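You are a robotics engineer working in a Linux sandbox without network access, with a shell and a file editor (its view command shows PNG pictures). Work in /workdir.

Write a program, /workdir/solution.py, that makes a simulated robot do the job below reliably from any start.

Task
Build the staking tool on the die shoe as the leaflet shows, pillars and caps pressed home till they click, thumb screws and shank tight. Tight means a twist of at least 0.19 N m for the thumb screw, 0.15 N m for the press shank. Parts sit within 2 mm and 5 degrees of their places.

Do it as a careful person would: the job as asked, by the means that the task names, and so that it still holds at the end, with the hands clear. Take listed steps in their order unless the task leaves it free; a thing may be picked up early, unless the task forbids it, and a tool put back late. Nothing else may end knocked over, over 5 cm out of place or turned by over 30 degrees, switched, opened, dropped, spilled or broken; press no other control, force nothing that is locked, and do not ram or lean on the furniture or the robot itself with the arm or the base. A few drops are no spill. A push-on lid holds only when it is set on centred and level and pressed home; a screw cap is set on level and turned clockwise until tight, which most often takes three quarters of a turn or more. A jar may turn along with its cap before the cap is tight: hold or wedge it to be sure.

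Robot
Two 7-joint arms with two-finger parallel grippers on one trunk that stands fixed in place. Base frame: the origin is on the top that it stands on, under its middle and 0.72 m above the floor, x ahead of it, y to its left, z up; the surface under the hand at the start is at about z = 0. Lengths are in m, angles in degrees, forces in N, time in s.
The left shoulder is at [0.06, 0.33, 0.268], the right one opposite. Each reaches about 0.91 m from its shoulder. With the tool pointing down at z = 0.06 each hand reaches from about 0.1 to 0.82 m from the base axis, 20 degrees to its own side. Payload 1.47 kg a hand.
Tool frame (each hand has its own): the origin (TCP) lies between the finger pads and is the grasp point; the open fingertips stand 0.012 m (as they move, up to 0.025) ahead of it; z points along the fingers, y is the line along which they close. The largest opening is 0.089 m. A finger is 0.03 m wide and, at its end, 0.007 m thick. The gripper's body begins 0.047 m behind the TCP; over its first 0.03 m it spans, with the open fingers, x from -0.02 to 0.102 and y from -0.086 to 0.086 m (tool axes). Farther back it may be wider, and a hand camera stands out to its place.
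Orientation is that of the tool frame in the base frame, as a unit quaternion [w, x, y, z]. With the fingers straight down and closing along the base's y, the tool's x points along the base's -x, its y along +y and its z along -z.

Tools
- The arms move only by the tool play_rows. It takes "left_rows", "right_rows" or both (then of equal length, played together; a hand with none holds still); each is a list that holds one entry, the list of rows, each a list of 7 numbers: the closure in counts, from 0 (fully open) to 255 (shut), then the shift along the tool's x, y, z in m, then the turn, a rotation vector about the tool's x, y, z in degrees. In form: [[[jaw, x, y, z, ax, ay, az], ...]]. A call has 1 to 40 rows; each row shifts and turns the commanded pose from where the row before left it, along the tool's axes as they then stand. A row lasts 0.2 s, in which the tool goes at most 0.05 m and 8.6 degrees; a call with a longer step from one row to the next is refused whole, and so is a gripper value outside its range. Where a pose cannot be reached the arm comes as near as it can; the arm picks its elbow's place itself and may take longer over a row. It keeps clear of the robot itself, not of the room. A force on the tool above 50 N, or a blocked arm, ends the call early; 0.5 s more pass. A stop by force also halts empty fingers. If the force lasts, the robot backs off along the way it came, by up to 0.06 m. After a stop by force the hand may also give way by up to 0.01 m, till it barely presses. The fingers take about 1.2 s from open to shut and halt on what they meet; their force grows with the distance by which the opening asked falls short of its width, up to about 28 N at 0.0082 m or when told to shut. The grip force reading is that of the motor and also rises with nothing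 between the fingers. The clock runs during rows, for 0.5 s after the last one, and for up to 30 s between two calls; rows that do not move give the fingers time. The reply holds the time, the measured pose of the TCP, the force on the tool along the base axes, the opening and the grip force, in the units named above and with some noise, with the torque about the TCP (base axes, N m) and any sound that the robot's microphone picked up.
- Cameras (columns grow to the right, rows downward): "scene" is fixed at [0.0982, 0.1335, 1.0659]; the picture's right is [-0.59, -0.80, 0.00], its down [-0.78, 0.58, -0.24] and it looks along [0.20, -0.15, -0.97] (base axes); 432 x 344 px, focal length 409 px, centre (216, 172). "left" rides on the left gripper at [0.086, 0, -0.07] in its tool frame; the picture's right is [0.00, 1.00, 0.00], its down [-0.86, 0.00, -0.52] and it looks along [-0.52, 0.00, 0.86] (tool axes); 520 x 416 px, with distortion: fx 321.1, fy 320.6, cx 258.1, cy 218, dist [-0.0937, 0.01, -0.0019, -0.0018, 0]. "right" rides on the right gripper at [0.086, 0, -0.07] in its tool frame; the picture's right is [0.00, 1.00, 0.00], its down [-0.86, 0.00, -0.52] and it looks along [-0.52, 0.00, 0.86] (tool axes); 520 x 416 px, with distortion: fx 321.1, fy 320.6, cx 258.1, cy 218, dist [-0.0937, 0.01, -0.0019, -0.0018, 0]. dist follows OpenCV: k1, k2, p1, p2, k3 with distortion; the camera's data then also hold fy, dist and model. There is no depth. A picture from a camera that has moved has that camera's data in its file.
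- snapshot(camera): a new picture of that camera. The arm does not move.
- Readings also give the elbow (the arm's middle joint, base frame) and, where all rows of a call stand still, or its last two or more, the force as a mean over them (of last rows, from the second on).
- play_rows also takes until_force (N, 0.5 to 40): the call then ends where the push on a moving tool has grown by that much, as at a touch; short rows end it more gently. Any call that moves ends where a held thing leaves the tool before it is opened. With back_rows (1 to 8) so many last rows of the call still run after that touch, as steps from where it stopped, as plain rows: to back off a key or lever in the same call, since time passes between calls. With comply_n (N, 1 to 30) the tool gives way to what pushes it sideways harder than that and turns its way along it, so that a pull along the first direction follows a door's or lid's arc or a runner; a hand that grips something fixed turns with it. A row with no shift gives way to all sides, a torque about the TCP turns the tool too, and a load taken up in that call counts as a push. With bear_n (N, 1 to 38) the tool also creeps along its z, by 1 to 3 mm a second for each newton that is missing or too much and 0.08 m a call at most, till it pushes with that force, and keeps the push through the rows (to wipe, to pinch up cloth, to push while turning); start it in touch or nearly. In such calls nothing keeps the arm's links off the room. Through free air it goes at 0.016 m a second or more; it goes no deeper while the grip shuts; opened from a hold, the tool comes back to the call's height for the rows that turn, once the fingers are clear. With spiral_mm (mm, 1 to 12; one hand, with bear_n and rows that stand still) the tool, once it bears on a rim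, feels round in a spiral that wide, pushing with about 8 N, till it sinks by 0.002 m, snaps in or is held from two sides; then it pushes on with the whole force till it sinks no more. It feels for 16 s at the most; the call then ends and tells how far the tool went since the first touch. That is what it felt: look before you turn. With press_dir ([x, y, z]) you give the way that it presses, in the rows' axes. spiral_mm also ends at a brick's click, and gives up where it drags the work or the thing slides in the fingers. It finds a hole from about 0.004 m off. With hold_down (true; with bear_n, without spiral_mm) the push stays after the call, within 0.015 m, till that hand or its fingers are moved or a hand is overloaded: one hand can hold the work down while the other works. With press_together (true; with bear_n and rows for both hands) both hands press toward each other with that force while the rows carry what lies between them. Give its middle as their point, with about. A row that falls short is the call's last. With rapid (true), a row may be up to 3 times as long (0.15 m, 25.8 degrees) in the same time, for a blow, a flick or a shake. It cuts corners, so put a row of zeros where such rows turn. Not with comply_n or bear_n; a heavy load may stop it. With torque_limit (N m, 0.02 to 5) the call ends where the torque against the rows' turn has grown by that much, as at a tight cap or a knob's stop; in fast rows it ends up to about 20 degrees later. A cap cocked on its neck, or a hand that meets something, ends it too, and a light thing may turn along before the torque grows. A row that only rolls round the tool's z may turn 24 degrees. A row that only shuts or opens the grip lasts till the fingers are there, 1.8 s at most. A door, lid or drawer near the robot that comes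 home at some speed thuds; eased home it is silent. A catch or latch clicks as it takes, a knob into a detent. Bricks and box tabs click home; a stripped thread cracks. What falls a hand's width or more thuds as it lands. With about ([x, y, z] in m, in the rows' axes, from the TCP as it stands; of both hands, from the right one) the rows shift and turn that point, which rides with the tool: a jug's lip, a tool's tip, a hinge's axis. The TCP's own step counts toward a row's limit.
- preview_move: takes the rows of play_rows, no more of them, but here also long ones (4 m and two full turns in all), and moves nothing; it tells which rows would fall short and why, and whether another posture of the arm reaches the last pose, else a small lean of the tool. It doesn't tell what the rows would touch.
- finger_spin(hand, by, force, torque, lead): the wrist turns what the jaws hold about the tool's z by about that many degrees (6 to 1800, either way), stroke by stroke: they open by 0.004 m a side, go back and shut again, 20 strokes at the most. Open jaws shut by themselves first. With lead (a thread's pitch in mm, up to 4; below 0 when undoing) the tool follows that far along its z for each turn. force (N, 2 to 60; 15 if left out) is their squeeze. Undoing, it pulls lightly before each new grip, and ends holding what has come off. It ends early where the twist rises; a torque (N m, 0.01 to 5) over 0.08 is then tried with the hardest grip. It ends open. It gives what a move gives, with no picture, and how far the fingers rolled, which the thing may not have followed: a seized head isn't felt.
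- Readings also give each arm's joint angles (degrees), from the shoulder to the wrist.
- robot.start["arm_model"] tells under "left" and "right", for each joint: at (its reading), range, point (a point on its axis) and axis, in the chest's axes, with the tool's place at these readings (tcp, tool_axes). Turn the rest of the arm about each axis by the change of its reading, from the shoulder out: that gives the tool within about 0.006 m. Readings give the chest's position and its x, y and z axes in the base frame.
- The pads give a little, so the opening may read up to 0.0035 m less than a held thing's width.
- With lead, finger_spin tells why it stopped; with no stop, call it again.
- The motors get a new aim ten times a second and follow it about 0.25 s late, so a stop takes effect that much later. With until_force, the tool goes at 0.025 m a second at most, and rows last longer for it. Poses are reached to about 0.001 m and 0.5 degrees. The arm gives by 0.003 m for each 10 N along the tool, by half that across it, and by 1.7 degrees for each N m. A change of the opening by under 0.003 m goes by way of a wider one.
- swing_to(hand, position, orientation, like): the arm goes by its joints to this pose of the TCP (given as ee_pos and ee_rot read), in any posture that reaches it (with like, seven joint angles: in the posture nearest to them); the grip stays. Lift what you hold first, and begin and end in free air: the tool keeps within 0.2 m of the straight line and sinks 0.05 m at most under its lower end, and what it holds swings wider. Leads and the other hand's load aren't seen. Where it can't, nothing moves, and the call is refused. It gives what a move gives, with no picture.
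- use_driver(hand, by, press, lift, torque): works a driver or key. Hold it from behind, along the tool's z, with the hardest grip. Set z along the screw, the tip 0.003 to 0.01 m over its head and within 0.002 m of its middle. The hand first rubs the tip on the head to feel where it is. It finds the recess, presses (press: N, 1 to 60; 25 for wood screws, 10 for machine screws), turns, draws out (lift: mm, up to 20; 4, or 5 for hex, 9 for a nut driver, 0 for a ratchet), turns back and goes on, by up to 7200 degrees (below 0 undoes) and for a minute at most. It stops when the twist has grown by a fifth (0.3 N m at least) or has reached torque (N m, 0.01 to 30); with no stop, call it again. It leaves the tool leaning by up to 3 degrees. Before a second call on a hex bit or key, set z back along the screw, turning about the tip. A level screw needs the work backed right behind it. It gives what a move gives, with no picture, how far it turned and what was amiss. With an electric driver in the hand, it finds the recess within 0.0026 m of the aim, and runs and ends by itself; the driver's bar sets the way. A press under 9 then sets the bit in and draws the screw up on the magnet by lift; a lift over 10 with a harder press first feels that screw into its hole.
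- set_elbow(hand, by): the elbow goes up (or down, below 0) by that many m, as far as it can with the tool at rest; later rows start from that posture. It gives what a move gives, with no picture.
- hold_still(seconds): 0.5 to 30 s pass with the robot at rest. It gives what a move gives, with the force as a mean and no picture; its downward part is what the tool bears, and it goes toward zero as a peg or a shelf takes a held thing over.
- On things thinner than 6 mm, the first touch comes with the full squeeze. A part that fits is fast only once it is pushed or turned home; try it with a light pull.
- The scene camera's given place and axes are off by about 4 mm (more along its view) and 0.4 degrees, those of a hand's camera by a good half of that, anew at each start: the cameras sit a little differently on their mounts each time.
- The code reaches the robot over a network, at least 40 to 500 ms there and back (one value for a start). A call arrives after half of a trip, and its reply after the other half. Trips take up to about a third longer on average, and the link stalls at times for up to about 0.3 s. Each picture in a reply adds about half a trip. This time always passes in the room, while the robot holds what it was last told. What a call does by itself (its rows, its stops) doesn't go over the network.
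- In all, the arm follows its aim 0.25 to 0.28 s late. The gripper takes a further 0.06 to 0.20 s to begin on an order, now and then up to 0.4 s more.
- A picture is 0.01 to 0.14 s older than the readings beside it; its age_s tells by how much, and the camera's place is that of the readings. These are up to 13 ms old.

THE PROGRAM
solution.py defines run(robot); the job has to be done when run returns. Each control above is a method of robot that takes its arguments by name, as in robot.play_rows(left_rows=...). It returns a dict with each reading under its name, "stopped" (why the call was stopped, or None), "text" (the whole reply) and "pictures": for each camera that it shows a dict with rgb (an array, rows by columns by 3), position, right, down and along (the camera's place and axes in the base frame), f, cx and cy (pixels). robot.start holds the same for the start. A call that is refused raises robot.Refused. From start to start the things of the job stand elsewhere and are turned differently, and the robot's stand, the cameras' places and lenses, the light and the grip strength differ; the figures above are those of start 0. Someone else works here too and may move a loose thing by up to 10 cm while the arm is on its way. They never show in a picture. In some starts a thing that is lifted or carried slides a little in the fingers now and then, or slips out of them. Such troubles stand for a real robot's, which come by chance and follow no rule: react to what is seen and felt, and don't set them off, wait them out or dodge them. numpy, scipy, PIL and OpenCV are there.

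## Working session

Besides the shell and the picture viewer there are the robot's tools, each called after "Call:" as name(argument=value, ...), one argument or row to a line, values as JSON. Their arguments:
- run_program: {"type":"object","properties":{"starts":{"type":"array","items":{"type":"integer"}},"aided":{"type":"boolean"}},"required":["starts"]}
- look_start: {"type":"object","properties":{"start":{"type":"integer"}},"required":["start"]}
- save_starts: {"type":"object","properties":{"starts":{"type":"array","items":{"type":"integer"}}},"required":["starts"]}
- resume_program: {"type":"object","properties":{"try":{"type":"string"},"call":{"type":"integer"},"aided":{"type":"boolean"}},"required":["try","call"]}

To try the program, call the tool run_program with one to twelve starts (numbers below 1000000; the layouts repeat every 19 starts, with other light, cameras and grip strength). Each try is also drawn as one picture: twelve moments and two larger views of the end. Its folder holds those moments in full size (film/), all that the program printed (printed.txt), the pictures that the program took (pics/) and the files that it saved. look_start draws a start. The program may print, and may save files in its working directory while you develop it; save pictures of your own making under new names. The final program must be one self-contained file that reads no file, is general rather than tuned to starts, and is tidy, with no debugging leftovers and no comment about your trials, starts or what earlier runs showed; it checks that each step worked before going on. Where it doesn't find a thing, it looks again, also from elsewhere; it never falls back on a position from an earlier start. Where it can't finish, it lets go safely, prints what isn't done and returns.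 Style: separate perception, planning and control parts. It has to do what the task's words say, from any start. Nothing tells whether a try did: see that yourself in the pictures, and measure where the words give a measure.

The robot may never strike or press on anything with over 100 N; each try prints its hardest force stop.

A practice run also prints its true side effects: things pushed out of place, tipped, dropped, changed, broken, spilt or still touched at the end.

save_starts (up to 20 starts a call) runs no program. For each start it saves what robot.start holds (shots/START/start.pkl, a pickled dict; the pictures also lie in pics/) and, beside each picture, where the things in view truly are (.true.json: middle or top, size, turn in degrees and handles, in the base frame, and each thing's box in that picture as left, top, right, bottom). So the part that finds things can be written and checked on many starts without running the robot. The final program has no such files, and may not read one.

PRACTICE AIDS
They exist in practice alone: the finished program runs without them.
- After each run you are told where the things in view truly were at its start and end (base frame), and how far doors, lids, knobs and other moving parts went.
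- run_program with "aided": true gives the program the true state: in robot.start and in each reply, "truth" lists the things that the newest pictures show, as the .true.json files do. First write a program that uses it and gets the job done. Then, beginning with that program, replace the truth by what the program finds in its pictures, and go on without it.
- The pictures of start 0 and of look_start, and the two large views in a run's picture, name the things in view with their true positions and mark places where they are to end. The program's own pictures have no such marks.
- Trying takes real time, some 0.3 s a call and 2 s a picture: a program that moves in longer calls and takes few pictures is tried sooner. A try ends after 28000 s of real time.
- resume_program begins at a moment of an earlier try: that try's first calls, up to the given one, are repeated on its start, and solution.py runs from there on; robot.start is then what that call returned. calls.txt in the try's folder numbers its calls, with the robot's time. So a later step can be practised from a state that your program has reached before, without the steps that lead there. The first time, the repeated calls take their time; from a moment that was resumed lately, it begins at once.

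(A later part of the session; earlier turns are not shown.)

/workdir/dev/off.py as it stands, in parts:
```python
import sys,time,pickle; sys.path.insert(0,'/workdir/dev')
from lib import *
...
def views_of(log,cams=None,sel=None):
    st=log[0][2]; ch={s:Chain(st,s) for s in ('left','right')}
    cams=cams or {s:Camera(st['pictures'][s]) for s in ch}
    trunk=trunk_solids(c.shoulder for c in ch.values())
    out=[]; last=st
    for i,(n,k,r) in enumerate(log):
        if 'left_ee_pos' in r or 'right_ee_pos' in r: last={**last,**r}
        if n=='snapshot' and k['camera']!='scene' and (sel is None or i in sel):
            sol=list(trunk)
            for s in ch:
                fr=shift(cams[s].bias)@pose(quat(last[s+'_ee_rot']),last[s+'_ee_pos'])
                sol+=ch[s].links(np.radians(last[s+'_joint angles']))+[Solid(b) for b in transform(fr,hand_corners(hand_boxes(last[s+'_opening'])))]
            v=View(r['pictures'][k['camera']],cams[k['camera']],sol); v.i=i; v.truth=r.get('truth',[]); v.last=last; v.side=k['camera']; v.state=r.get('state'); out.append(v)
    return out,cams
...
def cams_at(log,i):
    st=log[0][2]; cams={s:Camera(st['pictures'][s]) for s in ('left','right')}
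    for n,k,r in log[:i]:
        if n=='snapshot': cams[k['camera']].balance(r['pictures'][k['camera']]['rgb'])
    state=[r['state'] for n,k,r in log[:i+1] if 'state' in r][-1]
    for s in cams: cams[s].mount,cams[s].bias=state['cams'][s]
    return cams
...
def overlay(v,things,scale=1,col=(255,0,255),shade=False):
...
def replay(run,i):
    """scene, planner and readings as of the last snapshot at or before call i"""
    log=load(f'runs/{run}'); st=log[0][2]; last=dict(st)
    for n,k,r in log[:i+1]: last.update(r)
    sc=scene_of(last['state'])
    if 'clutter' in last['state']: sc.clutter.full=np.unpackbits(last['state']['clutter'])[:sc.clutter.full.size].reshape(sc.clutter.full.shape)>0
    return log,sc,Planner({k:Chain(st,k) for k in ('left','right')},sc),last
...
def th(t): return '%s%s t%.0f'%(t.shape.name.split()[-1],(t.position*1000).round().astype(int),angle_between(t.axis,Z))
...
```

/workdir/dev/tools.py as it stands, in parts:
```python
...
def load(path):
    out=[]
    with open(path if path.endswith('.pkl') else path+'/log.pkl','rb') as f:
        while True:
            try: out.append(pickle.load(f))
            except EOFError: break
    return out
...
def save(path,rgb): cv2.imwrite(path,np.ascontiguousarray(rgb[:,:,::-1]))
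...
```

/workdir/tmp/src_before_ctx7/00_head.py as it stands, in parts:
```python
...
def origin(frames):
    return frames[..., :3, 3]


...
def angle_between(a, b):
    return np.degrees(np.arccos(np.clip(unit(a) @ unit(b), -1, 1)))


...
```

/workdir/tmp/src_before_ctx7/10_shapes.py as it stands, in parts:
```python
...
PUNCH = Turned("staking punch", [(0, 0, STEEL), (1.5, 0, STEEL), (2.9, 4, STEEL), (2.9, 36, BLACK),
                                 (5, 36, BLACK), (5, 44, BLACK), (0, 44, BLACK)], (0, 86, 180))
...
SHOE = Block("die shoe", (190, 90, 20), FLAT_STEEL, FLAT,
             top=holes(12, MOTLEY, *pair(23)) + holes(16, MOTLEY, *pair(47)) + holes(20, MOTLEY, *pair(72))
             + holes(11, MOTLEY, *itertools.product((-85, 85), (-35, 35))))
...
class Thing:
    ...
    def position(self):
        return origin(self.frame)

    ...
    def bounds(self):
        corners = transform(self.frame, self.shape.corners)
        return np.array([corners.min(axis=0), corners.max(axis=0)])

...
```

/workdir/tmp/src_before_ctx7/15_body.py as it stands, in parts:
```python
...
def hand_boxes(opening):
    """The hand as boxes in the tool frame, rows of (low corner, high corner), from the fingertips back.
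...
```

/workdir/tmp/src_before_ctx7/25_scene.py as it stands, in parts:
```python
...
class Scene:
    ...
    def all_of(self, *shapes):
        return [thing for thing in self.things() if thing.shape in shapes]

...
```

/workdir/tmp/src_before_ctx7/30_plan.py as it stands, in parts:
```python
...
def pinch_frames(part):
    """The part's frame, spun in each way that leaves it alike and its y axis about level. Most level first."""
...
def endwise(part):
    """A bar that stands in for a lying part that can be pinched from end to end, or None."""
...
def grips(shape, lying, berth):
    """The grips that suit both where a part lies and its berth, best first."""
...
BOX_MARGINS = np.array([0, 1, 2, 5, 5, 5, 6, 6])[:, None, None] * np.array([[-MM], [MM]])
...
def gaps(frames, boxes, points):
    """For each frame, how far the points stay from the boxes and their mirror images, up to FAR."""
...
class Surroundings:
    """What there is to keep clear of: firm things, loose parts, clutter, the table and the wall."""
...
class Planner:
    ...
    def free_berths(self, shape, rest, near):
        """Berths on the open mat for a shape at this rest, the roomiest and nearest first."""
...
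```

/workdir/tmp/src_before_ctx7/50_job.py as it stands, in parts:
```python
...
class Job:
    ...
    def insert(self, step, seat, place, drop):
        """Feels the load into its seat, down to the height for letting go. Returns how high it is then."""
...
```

```bash
cd /workdir && export OMP_NUM_THREADS=1 OPENBLAS_NUM_THREADS=1; grep -n "punch\[\|Trouble" runs/022_start6/out.txt | sed -E 's/ +/ /g' | cut -c1-200 | head -12; cat > tmp/c3.py <<'E'
import sys; sys.path.insert(0,'/workdir/dev')
from off import *
import re
txt=open('runs/022_start6/out.txt').read()
i=int(re.findall(r'\[(\d+) \d+s c\d+\]\s+relocate punch\[ *37',txt)[0]); print(i)
log,sc,P,last=replay('022_start6',i)
idx=[k for k in range(i+1) if log[k][0]=='snapshot'][-2:]
V,_=views_of(log,cams_at(log,i),idx)
save('tmp/x.png',np.hstack([overlay(v,sc.loose,1.3) for v in V])) if False else cv2.imwrite('tmp/x.png',np.hstack([overlay(v,sc.loose,1.3) for v in V])[...,::-1])
part=min([t for t in sc.loose if t.shape is PUNCH],key=lambda t:np.linalg.norm(t.position[:2]-(.372,-.077)))
print(th(part),part.axis,[th(t) for t in sc.loose]); print(sc.all_of(SHOE)[0].bounds()*1000)
bar=endwise(part); S=Surroundings(sc,P.trunk,without=part); pin=pinch_frames(bar)
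berth=next(P.free_berths(bar.shape,np.eye(4),part.position))
for g in grips(bar.shape,pin[0],berth):
    for f in pin@g.tool:
        B=hand_boxes(.0444+.004)+BOX_MARGINS
        print(round(angle_between(g.tool[:3,2],-Z)),'%.1f'%g.cost,origin(f)*1000,f[:3,0].round(1),[round(gaps(f[None],b[None],S.firm)[0]*1000) for b in B])
E
python tmp/c3.py | head -40
```

```text
6:[91 226s c113] take_stock 24 views: plate[ 135 -187 8] t0 plate[ 400 -364 6] t0 spring[ 422 -264 24] t0 spring[ 505 -261 24] t0 block[ 347 -226 8] t0 screw[233 84 20] t0 screw[ 309 -154 20] t0 post[
131:[471 947s c217] relocate punch[371 -77 4] t86 moved 0.1 est-true [-0.7 0.4 0.1] tilt 86/86
137:Trouble with the staking punch: there is no way to grip it
139:[480 974s c232] relocate punch[411 335 4] t86 moved 0.3 est-true [-1.1 0.5 0.1] tilt 86/86
146:[504 1018s c238] relocate punch[483 381 4] t86 moved 3.5 est-true [-1.3 0.7 -0.9] tilt 86/86
158:[542 1094s c248] relocate punch[371 -76 4] t86 moved 0.3 est-true [-0.6 0.7 0.1] tilt 86/86
164:Trouble with the staking punch: there is no way to grip it
166:[546 1114s c264] relocate punch[371 -76 4] t86 moved 0.2 est-true [-0.7 0.5 0.3] tilt 86/86
172:Trouble with the staking punch: there is no way to grip it
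174:[551 1134s c278] relocate punch[371 -76 4] t87 moved 0.2 est-true [-0.8 0.5 0.2] tilt 87/86
180:Trouble with the staking punch: there is no way to grip it
182:[635 1295s c332] take_stock 18 views: punch[371 -77 4] t86
471
punch[371 -77   4] t86 [0.26 0.96 0.07] ['plate[ 135 -187    8] t0', 'screw[233  84  20] t0', 'screw[ 309 -154   20] t0', 'cap[465 -67   8] t0', 'cap[143 -73   8] t0', 'shank[474  75  28] t0', 'punch[371 -77   4] t86', 'punch[411 336   4] t86']
[[ 272.13 -144.83    0.  ]
 [ 362.2    45.21   20.2 ]]
0 3.2 [371.4  -76.53  24.44] [-1.   0.3  0. ] [-2, -6, 9, -8, -14, 0, 0, 27]
0 3.2 [371.4  -76.53  24.44] [ 1.  -0.3  0. ] [-2, -6, 9, -8, -8, 0, 30, 30]
0 3.3 [377.2  -78.09  24.44] [-1.   0.3  0. ] [-2, -6, 9, -2, -14, 0, 0, 27]
0 3.3 [365.61 -74.97  24.44] [ 1.  -0.3  0. ] [-3, -6, 7, -14, -12, 0, 30, 30]
0 3.3 [365.61 -74.97  24.44] [-1.   0.3  0. ] [-3, -6, 7, -14, -14, 0, 0, 27]
0 3.3 [377.2  -78.09  24.44] [ 1.  -0.3  0. ] [-2, -6, 9, -2, -3, 0, 30, 30]
0 3.7 [359.82 -73.42  24.44] [-1.   0.3  0. ] [-3, -6, 4, -19, -14, 0, 0, 27]
0 3.7 [382.99 -79.65  24.44] [ 1.  -0.3  0. ] [-1, -3, 12, 4, 2, 2, 29, 30]
0 3.7 [382.99 -79.65  24.44] [-1.   0.3  0. ] [-1, -3, 12, 4, -9, 0, 0, 27]
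0 3.7 [359.82 -73.42  24.44] [ 1.  -0.3  0. ] [-3, -6, 4, -19, -14, 0, 30, 30]
15 4.9 [373.09 -76.99  26.88] [-0.9  0.3 -0.3] [-2, -6, 5, -19, -19, -7, -6, 14]
15 4.9 [369.72 -76.08  26.88] [ 0.9 -0.3 -0.3] [-3, -5, 10, 1, 0, 14, 20, 30]
15 4.9 [369.72 -76.08  26.88] [-0.9  0.3  0.3] [-3, -5, 10, 1, -5, 14, 14, 30]
15 4.9 [373.09 -76.99  26.88] [ 0.9 -0.3  0.3] [-2, -6, 5, -19, -16, -7, 30, 30]
15 4.9 [376.99 -78.04  27.24] [-0.9  0.3 -0.3] [-2, -6, 8, -16, -19, -7, -9, 14]
15 4.9 [365.82 -75.03  27.24] [ 0.9 -0.3 -0.3] [-3, -6, 7, -3, -2, 13, 23, 30]
15 4.9 [365.82 -75.03  27.24] [-0.9  0.3  0.3] [-3, -6, 7, -3, -6, 13, 15, 30]
15 4.9 [376.99 -78.04  27.24] [ 0.9 -0.3  0.3] [-2, -6, 8, -16, -15, -7, 30, 30]
30 5.6 [370.47 -76.28  28.15] [-0.8  0.2 -0.5] [-2, -5, 2, -23, -21, -10, 7, 2]
30 5.6 [372.34 -76.78  28.15] [ 0.8 -0.2 -0.5] [-3, -4, 16, 11, 10, 30, 6, 19]
30 5.6 [372.34 -76.78  28.15] [-0.8  0.2  0.5] [-3, -4, 16, 11, 6, 30, 22, 30]
30 5.6 [370.47 -76.28  28.15] [ 0.8 -0.2  0.5] [-2, -5, 2, -23, -21, -9, 30, 29]
30 6.0 [368.12 -75.65  28.36] [-0.8  0.2 -0.5] [-2, -5, 2, -23, -21, -9, 9, 3]
30 6.0 [374.69 -77.42  28.36] [ 0.8 -0.2 -0.5] [-3, -2, 17, 13, 12, 30, 5, 18]
30 6.0 [374.69 -77.42  28.36] [-0.8  0.2  0.5] [-3, -2, 17, 13, 7, 30, 23, 30]
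30 6.0 [368.12 -75.65  28.36] [ 0.8 -0.2  0.5] [-2, -5, 2, -23, -21, -9, 30, 28]
45 7.1 [363.54 -74.42  27.59] [-0.7  0.2 -0.7] [-2, -6, -3, -23, -21, -23, -8, 5]
45 7.1 [379.27 -78.65  27.59] [ 0.7 -0.2 -0.7] [-3, 0, 19, 22, 30, 19, -16, -10]
45 7.1 [379.27 -78.65  27.59] [-0.7  0.2  0.7] [-3, 0, 19, 22, 21, 22, 30, 30]
45 7.1 [363.54 -74.42  27.59] [ 0.7 -0.2  0.7] [-2, -6, -3, -23, -21, -23, 30, 27]
60 8.2 [382.47 -79.51  25.26] [-0.5  0.1  0.9] [-3, 1, 19, 30, 30, -6, 30, 30]
60 8.2 [360.34 -73.55  25.26] [ 0.5 -0.1  0.9] [-2, -6, -6, -22, -21, -23, 22, 11]
60 8.2 [360.34 -73.55  25.26] [-0.5  0.1 -0.9] [-2, -6, -6, -22, -19, -23, -6, 6]
60 8.2 [382.47 -79.51  25.26] [ 0.5 -0.1 -0.9] [-3, 1, 19, 30, 25, -7, -13, -22]
75 9.7 [355.94 -72.37  21.26] [-0.2  0.1 -1. ] [-2, -6, -10, -23, -21, -21, 18, 1]
75 9.7 [386.86 -80.69  21.26] [ 0.2 -0.1 -1. ] [-2, 3, 21, 16, 13, -26, 10, -23]
```

View /workdir/tmp/x.png

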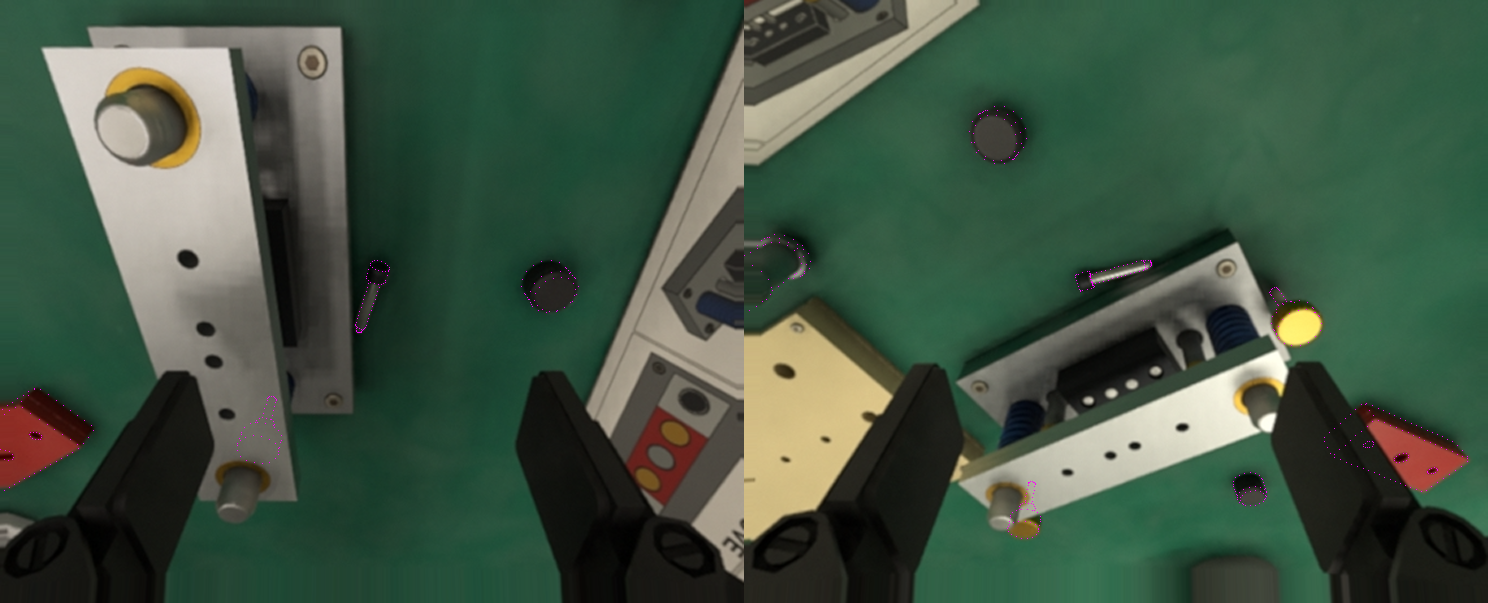

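```bash
cd /workdir && for s in 8 12 13; do echo == $s; grep -m1 "take_stock.*pillar" runs/022_start$s/out.txt | grep -o "pillar\[[^]]*\] t[0-9]*" | tr '\n' ' '; echo; grep -n "pillar" runs/022_start$s/out.txt | grep -v "take_stock 24\|track" | sed -E 's/ +/ /g' | cut -c1-150 | head -24; done; python - <<'E'
import json,glob
for s in (6,):
  for f in glob.glob(f'/workdir/shots/{s}/pics/*.true.json'):
    print([(t['name'],t['centre']) for t in json.load(open(f))['things'] if 'punch' in t['name'] or 'screw' in t['name']])
E
```

```text
== 8
pillar[227 -94  12] t90 pillar[373 235  50] t0 
67:[283 598s c176] settle pillar m0.28 q0.42 d[0.1 0.1 0.2] r0.5 est-true [-144.3 -296. -37.8] tilt 90/0
68:[283 598s c176] relocate pillar[ 229 -111 12] t90 moved 16.8 est-true [-144.4 -296.1 -38. ] tilt 90/0
74:Trouble with the guide pillar: there is no way to grip it
75:[289 639s c209] settle pillar m0.57 q0.76 d[0. 0.1 4.5] r0.2 est-true [-0.1 -0.3 0.5] tilt 0/0
76:[289 639s c209] relocate pillar[373 185 50] t0 moved 49.9 est-true [-0.1 -0.3 0.5] tilt 0/0
77:[293 646s c212] settle pillar m0.52 q0.71 d[ 0.1 0.1 -0.6] r0.5 est-true [-0.1 -0.1 -0.3] tilt 0/0
78:[293 646s c212] relocate pillar[373 185 50] t0 moved 0.2 est-true [-0.2 -0.3 0.3] tilt 0/0
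87:[312 678s c214] settle pillar m0.19 q0.52 d[ 0.1 0. -0.3] r0.0 est-true [-0.3 -0.4 -0.3] tilt 0/0
88:Done: fit the guide pillar
89:[322 695s c218] settle pillar m0.37 q0.50 d[0. 0.1 0. ] r0.1 est-true [-39.5 82.7 -38. ] tilt 90/0
90:[322 695s c218] relocate pillar[228 -89 12] t90 moved 21.7 est-true [-39.5 82.7 -38. ] tilt 90/0
96:Trouble with the guide pillar: there is no way to grip it
97:[334 747s c254] settle pillar m0.27 q0.40 d[ 0.1 -0. 0.4] r0.2 est-true [-39.5 86.2 -37.6] tilt 90/0
98:[334 747s c254] relocate pillar[228 -86 12] t90 moved 3.6 est-true [-39.6 86.2 -38. ] tilt 90/0
104:Trouble with the guide pillar: there is no way to grip it
105:[347 800s c289] settle pillar m0.18 q0.33 d[ 0.3 -0.3 0.4] r0.6 est-true [-39.2 85.9 -37.6] tilt 91/0
106:[347 800s c289] relocate pillar[228 -86 12] t90 moved None est-true [-39.6 86.2 -38. ] tilt 90/0
108:[399 886s c314] take_stock 18 views: pillar[373 235 46] t0
109:[406 906s c319] settle pillar m0.36 q0.34 d[-0.2 0.3 -0.3] r0.5 est-true [-124.9 122. -42.5] tilt 90/0
110:[406 906s c319] relocate pillar[248 357 8] t90 moved 178.3 est-true [-124.7 121.7 -42.2] tilt 90/0
111:[410 914s c322] settle pillar m0.28 q0.65 d[0. 0. 0.8] r0.2 est-true [-0.1 -0.1 -3.2] tilt 0/0
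112:[410 914s c322] relocate pillar[373 235 46] t0 moved 178.3 est-true [-0.2 -0.1 -4. ] tilt 0/0
113:[414 921s c325] settle pillar m0.33 q0.52 d[ 0. -0. 0.8] r0.2 est-true [-0. -0.1 -3.2] tilt 0/0
114:[414 921s c325] relocate pillar[373 235 46] t0 moved 0.1 est-true [-0.1 -0.1 -4. ] tilt 0/0
== 12
pillar[227  94  12] t90 pillar[373 435  50] t0 
64:[316 628s c173] settle pillar m0.56 q0.76 d[0.1 0. 4.1] r0.2 est-true [-0.2 -0.2 0.1] tilt 0/0
65:[316 628s c173] relocate pillar[373 385 50] t0 moved 50.1 est-true [-0.2 -0.2 0.1] tilt 0/0
66:[320 635s c176] settle pillar m0.55 q0.74 d[ 0.1 -0. 2.7] r0.4 est-true [-0.1 -0.2 -1.3] tilt 0/0
67:[320 635s c176] relocate pillar[373 385 49] t0 moved 1.4 est-true [-0.1 -0.2 -1.3] tilt 0/0
76:[340 668s c178] settle pillar m0.18 q0.51 d[-0. -0. 0.1] r0.0 est-true [-0. -0.3 0.1] tilt 0/0
77:Done: fit the guide pillar
78:[385 743s c199] take_stock 18 views: pillar[230 89 12] t90
79:[398 774s c205] settle pillar m0.43 q0.45 d[-0. 0.4 4.2] r0.4 est-true [-37.8 61.7 -33.8] tilt 90/0
80:[398 774s c205] relocate pillar[230 90 16] t90 moved 4.2 est-true [-37.8 61.7 -33.8] tilt 90/0
86:Trouble with the guide pillar: there is no way to grip it
87:[412 834s c244] settle pillar m0.39 q0.62 d[-0.2 1.4 -0.6] r0.3 est-true [-39.5 62.5 -38.6] tilt 90/0
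88:[412 834s c244] relocate pillar[229 89 12] t90 moved 4.6 est-true [-39.3 61.1 -38. ] tilt 90/0
94:Trouble with the guide pillar: there is no way to grip it
95:[425 891s c282] settle pillar m0.42 q0.50 d[0.9 0.2 2.5] r3.3 est-true [-38.4 69. -35.5] tilt 87/0
96:[425 891s c282] relocate pillar[230 97 15] t87 moved 8.3 est-true [-38.4 69. -35.5] tilt 87/0
102:Trouble with the guide pillar: there is no way to grip it
103:[438 950s c322] settle pillar m0.36 q0.49 d[-0.1 0. -0.2] r0.2 est-true [-39.6 80.1 -38.2] tilt 90/0
104:[438 950s c322] relocate pillar[229 108 12] t90 moved 11.5 est-true [-39.5 80.1 -38. ] tilt 90/0
110:Trouble with the guide pillar: there is no way to grip it
111:[488 1071s c377] take_stock 18 views: pillar[373 435 50] t0
112:[495 1090s c381] settle pillar m0.62 q0.80 d[ 0. 0.1 -0.8] r0.2 est-true [-0.1 -0.2 -0.5] tilt 0/0
113:[495 1090s c381] relocate pillar[373 435 50] t0 moved 0.3 est-true [-0.2 -0.3 0.3] tilt 0/0
122:[515 1126s c387] settle pillar m0.15 q0.44 d[0. 0. 0.] r0.0 est-true [ 0. -0.2 0. ] tilt 0/0
123:Done: fit the guide pillar
== 13
pillar[277  40  12] t90 pillar[423 385  46] t0 
68:[273 545s c149] settle pillar m0.36 q0.43 d[2.1 0.1 5.2] r3.6 est-true [-142.3 -276.8 -32.8] tilt 87/0
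69:[273 545s c149] relocate pillar[281 58 17] t87 moved 19.4 est-true [-142.3 -276.8 -32.8] tilt 87/0
75:Trouble with the guide pillar: there is no way to grip it
76:[283 602s c190] settle pillar m0.60 q0.79 d[0.1 0. 0.3] r0.2 est-true [-0.1 -0.3 0.6] tilt 0/0
77:[283 602s c190] relocate pillar[423 335 50] t0 moved 50.1 est-true [-0.2 -0.3 0.3] tilt 0/0
78:[287 609s c193] settle pillar m0.53 q0.75 d[-0. 0. 0.5] r0.2 est-true [-0.1 -0.2 0.8] tilt 0/0
79:[287 609s c193] relocate pillar[423 335 50] t0 moved 0.2 est-true [-0.1 -0.2 0.3] tilt 0/0
88:[307 644s c195] settle pillar m0.18 q0.51 d[0. 0. 0.2] r0.0 est-true [-0.1 -0.4 0.2] tilt 0/0
89:Done: fit the guide pillar
90:[317 663s c198] settle pillar m0.48 q0.46 d[0. 1.3 1. ] r1.7 est-true [-37.3 81.5 -31.8] tilt 88/0
91:[317 663s c198] relocate pillar[281 59 18] t88 moved 1.6 est-true [-37.3 81.5 -31.8] tilt 88/0
97:Trouble with the guide pillar: there is no way to grip it
98:[329 726s c243] settle pillar m0.26 q0.39 d[ 0. -0.1 0. ] r0.2 est-true [-39.4 78.9 -38. ] tilt 90/0
99:[329 726s c243] relocate pillar[279 57 12] t90 moved 7.0 est-true [-39.4 79. -38. ] tilt 90/0
105:Trouble with the guide pillar: there is no way to grip it
106:[342 786s c281] settle pillar m0.39 q0.48 d[ 0.2 -0.1 0.5] r0.6 est-true [-39.4 61.3 -37.5] tilt 89/0
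107:[342 786s c281] relocate pillar[278 39 12] t90 moved 17.5 est-true [-39.7 61.5 -38. ] tilt 90/0
113:Trouble with the guide pillar: there is no way to grip it
114:[390 903s c339] take_stock 18 views: pillar[423 385 50] t0
115:[395 918s c344] settle pillar m0.54 q0.76 d[-0. 0. 4.3] r0.2 est-true [ 0. -0.3 0.3] tilt 0/0
116:[395 918s c344] relocate pillar[423 385 50] t0 moved 0.2 est-true [ 0. -0.3 0.3] tilt 0/0
125:[414 950s c346] settle pillar m0.13 q0.40 d[-0.1 -0. 0.1] r0.0 est-true [-0.2 -0.4 0.1] tilt 0/0
126:Done: fit the guide pillar
270:Done: fit the pillar cap
[('punch plate', [0.4, -0.365, 0.006]), ('staking punch', [0.412, 0.335, 0.004]), ('staking punch', [0.372, -0.077, 0.004]), ('thumb screw', [0.234, 0.083, 0.02]), ('thumb screw', [0.31, -0.154, 0.02])]
[('punch plate', [0.4, -0.365, 0.006]), ('staking punch', [0.412, 0.335, 0.004]), ('staking punch', [0.372, -0.077, 0.004]), ('thumb screw', [0.234, 0.083, 0.02]), ('thumb screw', [0.31, -0.154, 0.02])]
[('punch plate', [0.4, -0.365, 0.006]), ('staking punch', [0.412, 0.335, 0.004]), ('staking punch', [0.372, -0.077, 0.004]), ('thumb screw', [0.234, 0.083, 0.02]), ('thumb screw', [0.31, -0.154, 0.02])]
```

```bash
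cd /workdir && sed -n '/^class Thing/,$p' dev/src/10_shapes.py; sed -n '/^class Shape/,/^class Turned/p' dev/src/10_shapes.py; sed -n '/^LEAFLET\|^SHOE/,/^$/p' dev/src/10_shapes.py | head -50
```

```text
class Thing:
    """A shape at a pose."""
    shape: Shape
    frame: np.ndarray

    @property
    def position(self):
        return origin(self.frame)

    @property
    def axis(self):
        return self.frame[:3, 2]

    def cloud(self):
        return transform(self.frame, self.shape.cloud)

    def bounds(self):
        corners = transform(self.frame, self.shape.corners)
        return np.array([corners.min(axis=0), corners.max(axis=0)])

    def overlaps(self, other):
        """Whether a good share of it lies inside the other thing."""
        points = transform(inverse(other.frame) @ self.frame, 0.8 * self.shape.cloud)
        return np.mean(np.max([solid.depth_of(points) for solid in other.shape.solids], axis=0) > 0) > 0.2

class Shape:
    """A rigid shape about its middle, with z up as it stands in the finished tool.

    skin and edges are the samples by which pictures are judged, solids serve to draw it, and cloud to
    keep clear of it. flank is what a finger can press on along y, as rows of (x, z, half width).
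    rests are the ways in which it can lie on a flat surface, and twins the turns that leave it alike.
    """

    outlined = True

    def __init__(self, name, solids, skin, edges, cloud, flank, volumes, rests, reversible):
        self.name, self.solids, self.cloud, self.flank, self.rests = name, solids, cloud, flank, rests
        self.twins = np.array([np.eye(4), turn(Z, 180)] + [turn(X, 180), turn(Y, 180)] * reversible)
        self.weight = STEEL_WEIGHT * volumes.sum()
        self.balance = np.average(flank[:, :2], axis=0, weights=volumes)
        self.skin = Skin(*(np.array(column) for column in zip(*skin)))
        self.edges = Edges(*(np.array(column) for column in zip(*edges)))
        self.colours = np.unique(self.skin.colours)
        hull = ConvexHull(np.vstack([solid.corners for solid in solids]).round(4))
        self.corners, self.mean_area = hull.points[hull.vertices], hull.area / 4
        self.size = np.ptp(self.corners, axis=0)
        self.radius = np.linalg.norm(self.corners, axis=1).max()

    def staging_rests(self):
        """How to set it down: upright if its foot is broad enough, or tipped onto its side about its y axis."""
        foot = self.corners[self.corners[:, 2] < self.corners[:, 2].min() + 0.1 * MM]
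        return [np.eye(4)] * bool(np.ptp(foot[:, 0]) > 4 * MM) + [rest for rest in self.rests if abs(rest[2, 0]) > 0.9][:1]

    def depth_below(self, frames):
        """How far the shape's lowest point lies under its middle."""
        return -(frames[..., 2, :3] @ self.corners.T).min(axis=-1)


class Turned(Shape):
SHOE = Block("die shoe", (190, 90, 20), FLAT_STEEL, FLAT,
             top=holes(12, MOTLEY, *pair(23)) + holes(16, MOTLEY, *pair(47)) + holes(20, MOTLEY, *pair(72))
             + holes(11, MOTLEY, *itertools.product((-85, 85), (-35, 35))))
RACK = Block("rack", (225, 160, 20), WOOD, [np.eye(4), turn(Z, 180)],
             top=holes(16.6, MOTLEY, (-85, 55), (-35, 55)) + holes(12.6, MOTLEY, (20, 55), (70, 55))
             + holes(8.6, MOTLEY, (-85, 0), (-42, 0)) + holes(10.6, MOTLEY, (85, 0))
             + holes(6.6, MOTLEY, (0, 0), (42, 0), (20, -55), (80, -55))
             + holes(7, MOTLEY, *itertools.product((-105, 105), (-73, 73))))
LEAFLET = Easel("leaflet", width=420, length=303, lean=61, footprint=193)
```

```bash
cd /workdir && cat dev/src/00_head.py; sed -n '/^def search/,/^def calibrate/p' dev/src/20_vision.py
```

```text
"""Builds the staking tool on the die shoe.

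Perception fits models of the parts to the pictures of the two hand cameras. Planning picks
grasps, views and paths that keep the arms clear. Control carries them out under force guards.
The job runs through the leaflet's steps and checks each before the next.

Poses are 4x4 matrices in the base frame. Lengths are in metres and angles in degrees, but the
catalogue of shapes is written in millimetres.
"""
import contextlib
import functools
import itertools
import time
from collections import Counter, namedtuple
from dataclasses import dataclass

import cv2
import numpy as np
from scipy.spatial import ConvexHull, cKDTree
from scipy.spatial.transform import Rotation

cv2.setNumThreads(1)

# ==================================================================================================
# Geometry
# ==================================================================================================

MM = 0.001
X, Y, Z = np.eye(3)


def unit(vectors):
    return vectors / np.maximum(np.linalg.norm(vectors, axis=-1, keepdims=True), 1e-12)


def pose(rotation=np.eye(3), position=np.zeros(3)):
    """The pose, or stack of poses, with this rotation and position."""
    rotation, position = np.asarray(rotation), np.asarray(position)
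    result = np.zeros(np.broadcast_shapes(rotation.shape[:-2], position.shape[:-1]) + (4, 4))
    result[..., :3, :3], result[..., :3, 3], result[..., 3, 3] = rotation, position, 1
    return result


def turn(axis, degrees):
    return pose(Rotation.from_rotvec(np.multiply.outer(degrees, axis), degrees=True).as_matrix())


def shift(vector):
    return pose(position=vector)


def inverse(frame):
    return pose(frame[:3, :3].T, -frame[:3, :3].T @ frame[:3, 3])


def transform(frames, points):
    return points @ np.swapaxes(frames[..., :3, :3], -1, -2) + frames[..., None, :3, 3]


def origin(frames):
    return frames[..., :3, 3]


def nudge(frames, twists):
    """Shifts frames by twists[:3] and turns them about their origins by twists[3:] (radians)."""
    turns = Rotation.from_rotvec(twists[..., 3:].reshape(-1, 3)).as_matrix()
    turns = turns.reshape(twists.shape[:-1] + (3, 3))
    return pose(turns @ frames[..., :3, :3], origin(frames) + twists[..., :3])


def twist_between(start, end):
    """The twist that nudges one frame onto another."""
    rotation = Rotation.from_matrix(end[:3, :3] @ start[:3, :3].T)
    return np.r_[origin(end) - origin(start), rotation.as_rotvec()]


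def angle_between(a, b):
    return np.degrees(np.arccos(np.clip(unit(a) @ unit(b), -1, 1)))


def around(point, reach):
    """The square region of the table about a point, as its low and high corner."""
    return np.array([point[:2] - reach, point[:2] + reach])


def midpoints(length, spacing):
    """Evenly spread fractions of a length, about this far apart."""
    count = max(1, round(length / spacing))
    return (np.arange(count) + 0.5) / count


def box_corners(xs, ys, zs):
    return np.array(list(itertools.product(xs, ys, zs)), float)


def ring(radius, height, count=14):
    angles = np.linspace(0, 2 * np.pi, count, endpoint=False)
    return np.c_[radius * np.cos(angles), radius * np.sin(angles), np.full(count, height)]

def search(shape, views, surfaces, rests, freedom, count, rng):
    """Fits of the shape to what is unexplained on some surfaces, (region, height) each. Best first."""
    cell = np.clip(shape.radius / 14, 2 * MM, 8 * MM)
    maps = {colour: [view.unexplained(colour) for view in views] for colour in shape.colours}
    found = []
    for region, lift in surfaces:
        grid = Grid(region, cell)

        @functools.cache
        def plan(colour, layer):
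            total, number = grid.gather(views, maps[colour], layer * cell)
            return np.maximum(total / (number + 0.3), 0)

        found += [sweep(shape, rest, lift, grid, plan) for rest in rests]
    frames = distinct(shape, *map(np.concatenate, zip(*found)), 20 + 10 * count)
    for keep, reach, tries in ((4 + 3 * count, 2 * cell, 14), (2 + 2 * count, 2 * cell, 40), (2 + count, cell, 40)):
        if len(frames):
            frames = distinct(shape, frames, 9 + evidence(shape, frames, views)[0], keep)
            frames = climb(shape, frames, views, freedom, reach, rng, tries)
    return sorted((refine(shape, frame, views, freedom) for frame in frames), key=lambda fit: -fit.merit)


def calibrate(things, views, rng):
```

```bash
cd /workdir && cat tmp/p2.py; ls tmp/*.pkl | head -30
```

```text
# plan the whole job offline from the state after exploring
import sys; sys.path.insert(0,'/workdir/dev')
from off import *
class J: pass
def after_explore(run):
    log=load('runs/'+run)
    i=next(i for i,(n,k,r) in enumerate(log) if 'state' in r and sum(kind=='loose' for _,_,kind in r['state']['things'])>10)
    return replay(run,i)[1:3]
for run in sys.argv[1:]:
    sc,P=after_explore(run); j=J(); j.scene=sc; j.planner=P; j.cell=J(); j.cell.arm=J(); j.cell.arm.side="left"; j.seat=lambda *a: Job.seat(j,*a)
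    print(run,[rshow(r) for r in P.parks.values()],[rshow(r) for r in P.readies.values()] if run==sys.argv[1] else ''); t0=time.time(); worst=0
    for step in LOWER_STEPS+SCREW_STEPS+[SHANK_STEP]+CAP_STEPS:
        parts=[p for p in sc.loose if p.shape is step.shape]; b=Job.berth(j,step)
        if parts:
            part=min(parts,key=lambda p:np.linalg.norm(p.position-sc.all_of(SHOE)[0].position))
            plan=P.transfer(part,b,'left'); tag=''
            if plan is None: plan=P.restaging(part,"left"); tag='RESTAGE'
            if plan and not P.route(P.parks[plan.pick.side],plan.pick): tag+=' NOROUTE'
            if tag or plan.cost>6: print('  ',th(part),tag,pshow(plan))
            sc.loose.remove(part)
        else: print('  absent',step.shape.name)
        sc.built.append(Thing(step.shape,b.frame))
    print('  cpu %.0f'%(time.time()-t0))
tmp/hover.pkl
tmp/ref1.pkl
tmp/ref16.pkl
tmp/ref2.pkl
tmp/ref3.pkl
tmp/ref5.pkl
tmp/ref6.pkl
tmp/things1.pkl
tmp/things16.pkl
tmp/things2.pkl
tmp/things3.pkl
tmp/things5.pkl
tmp/things6.pkl
```

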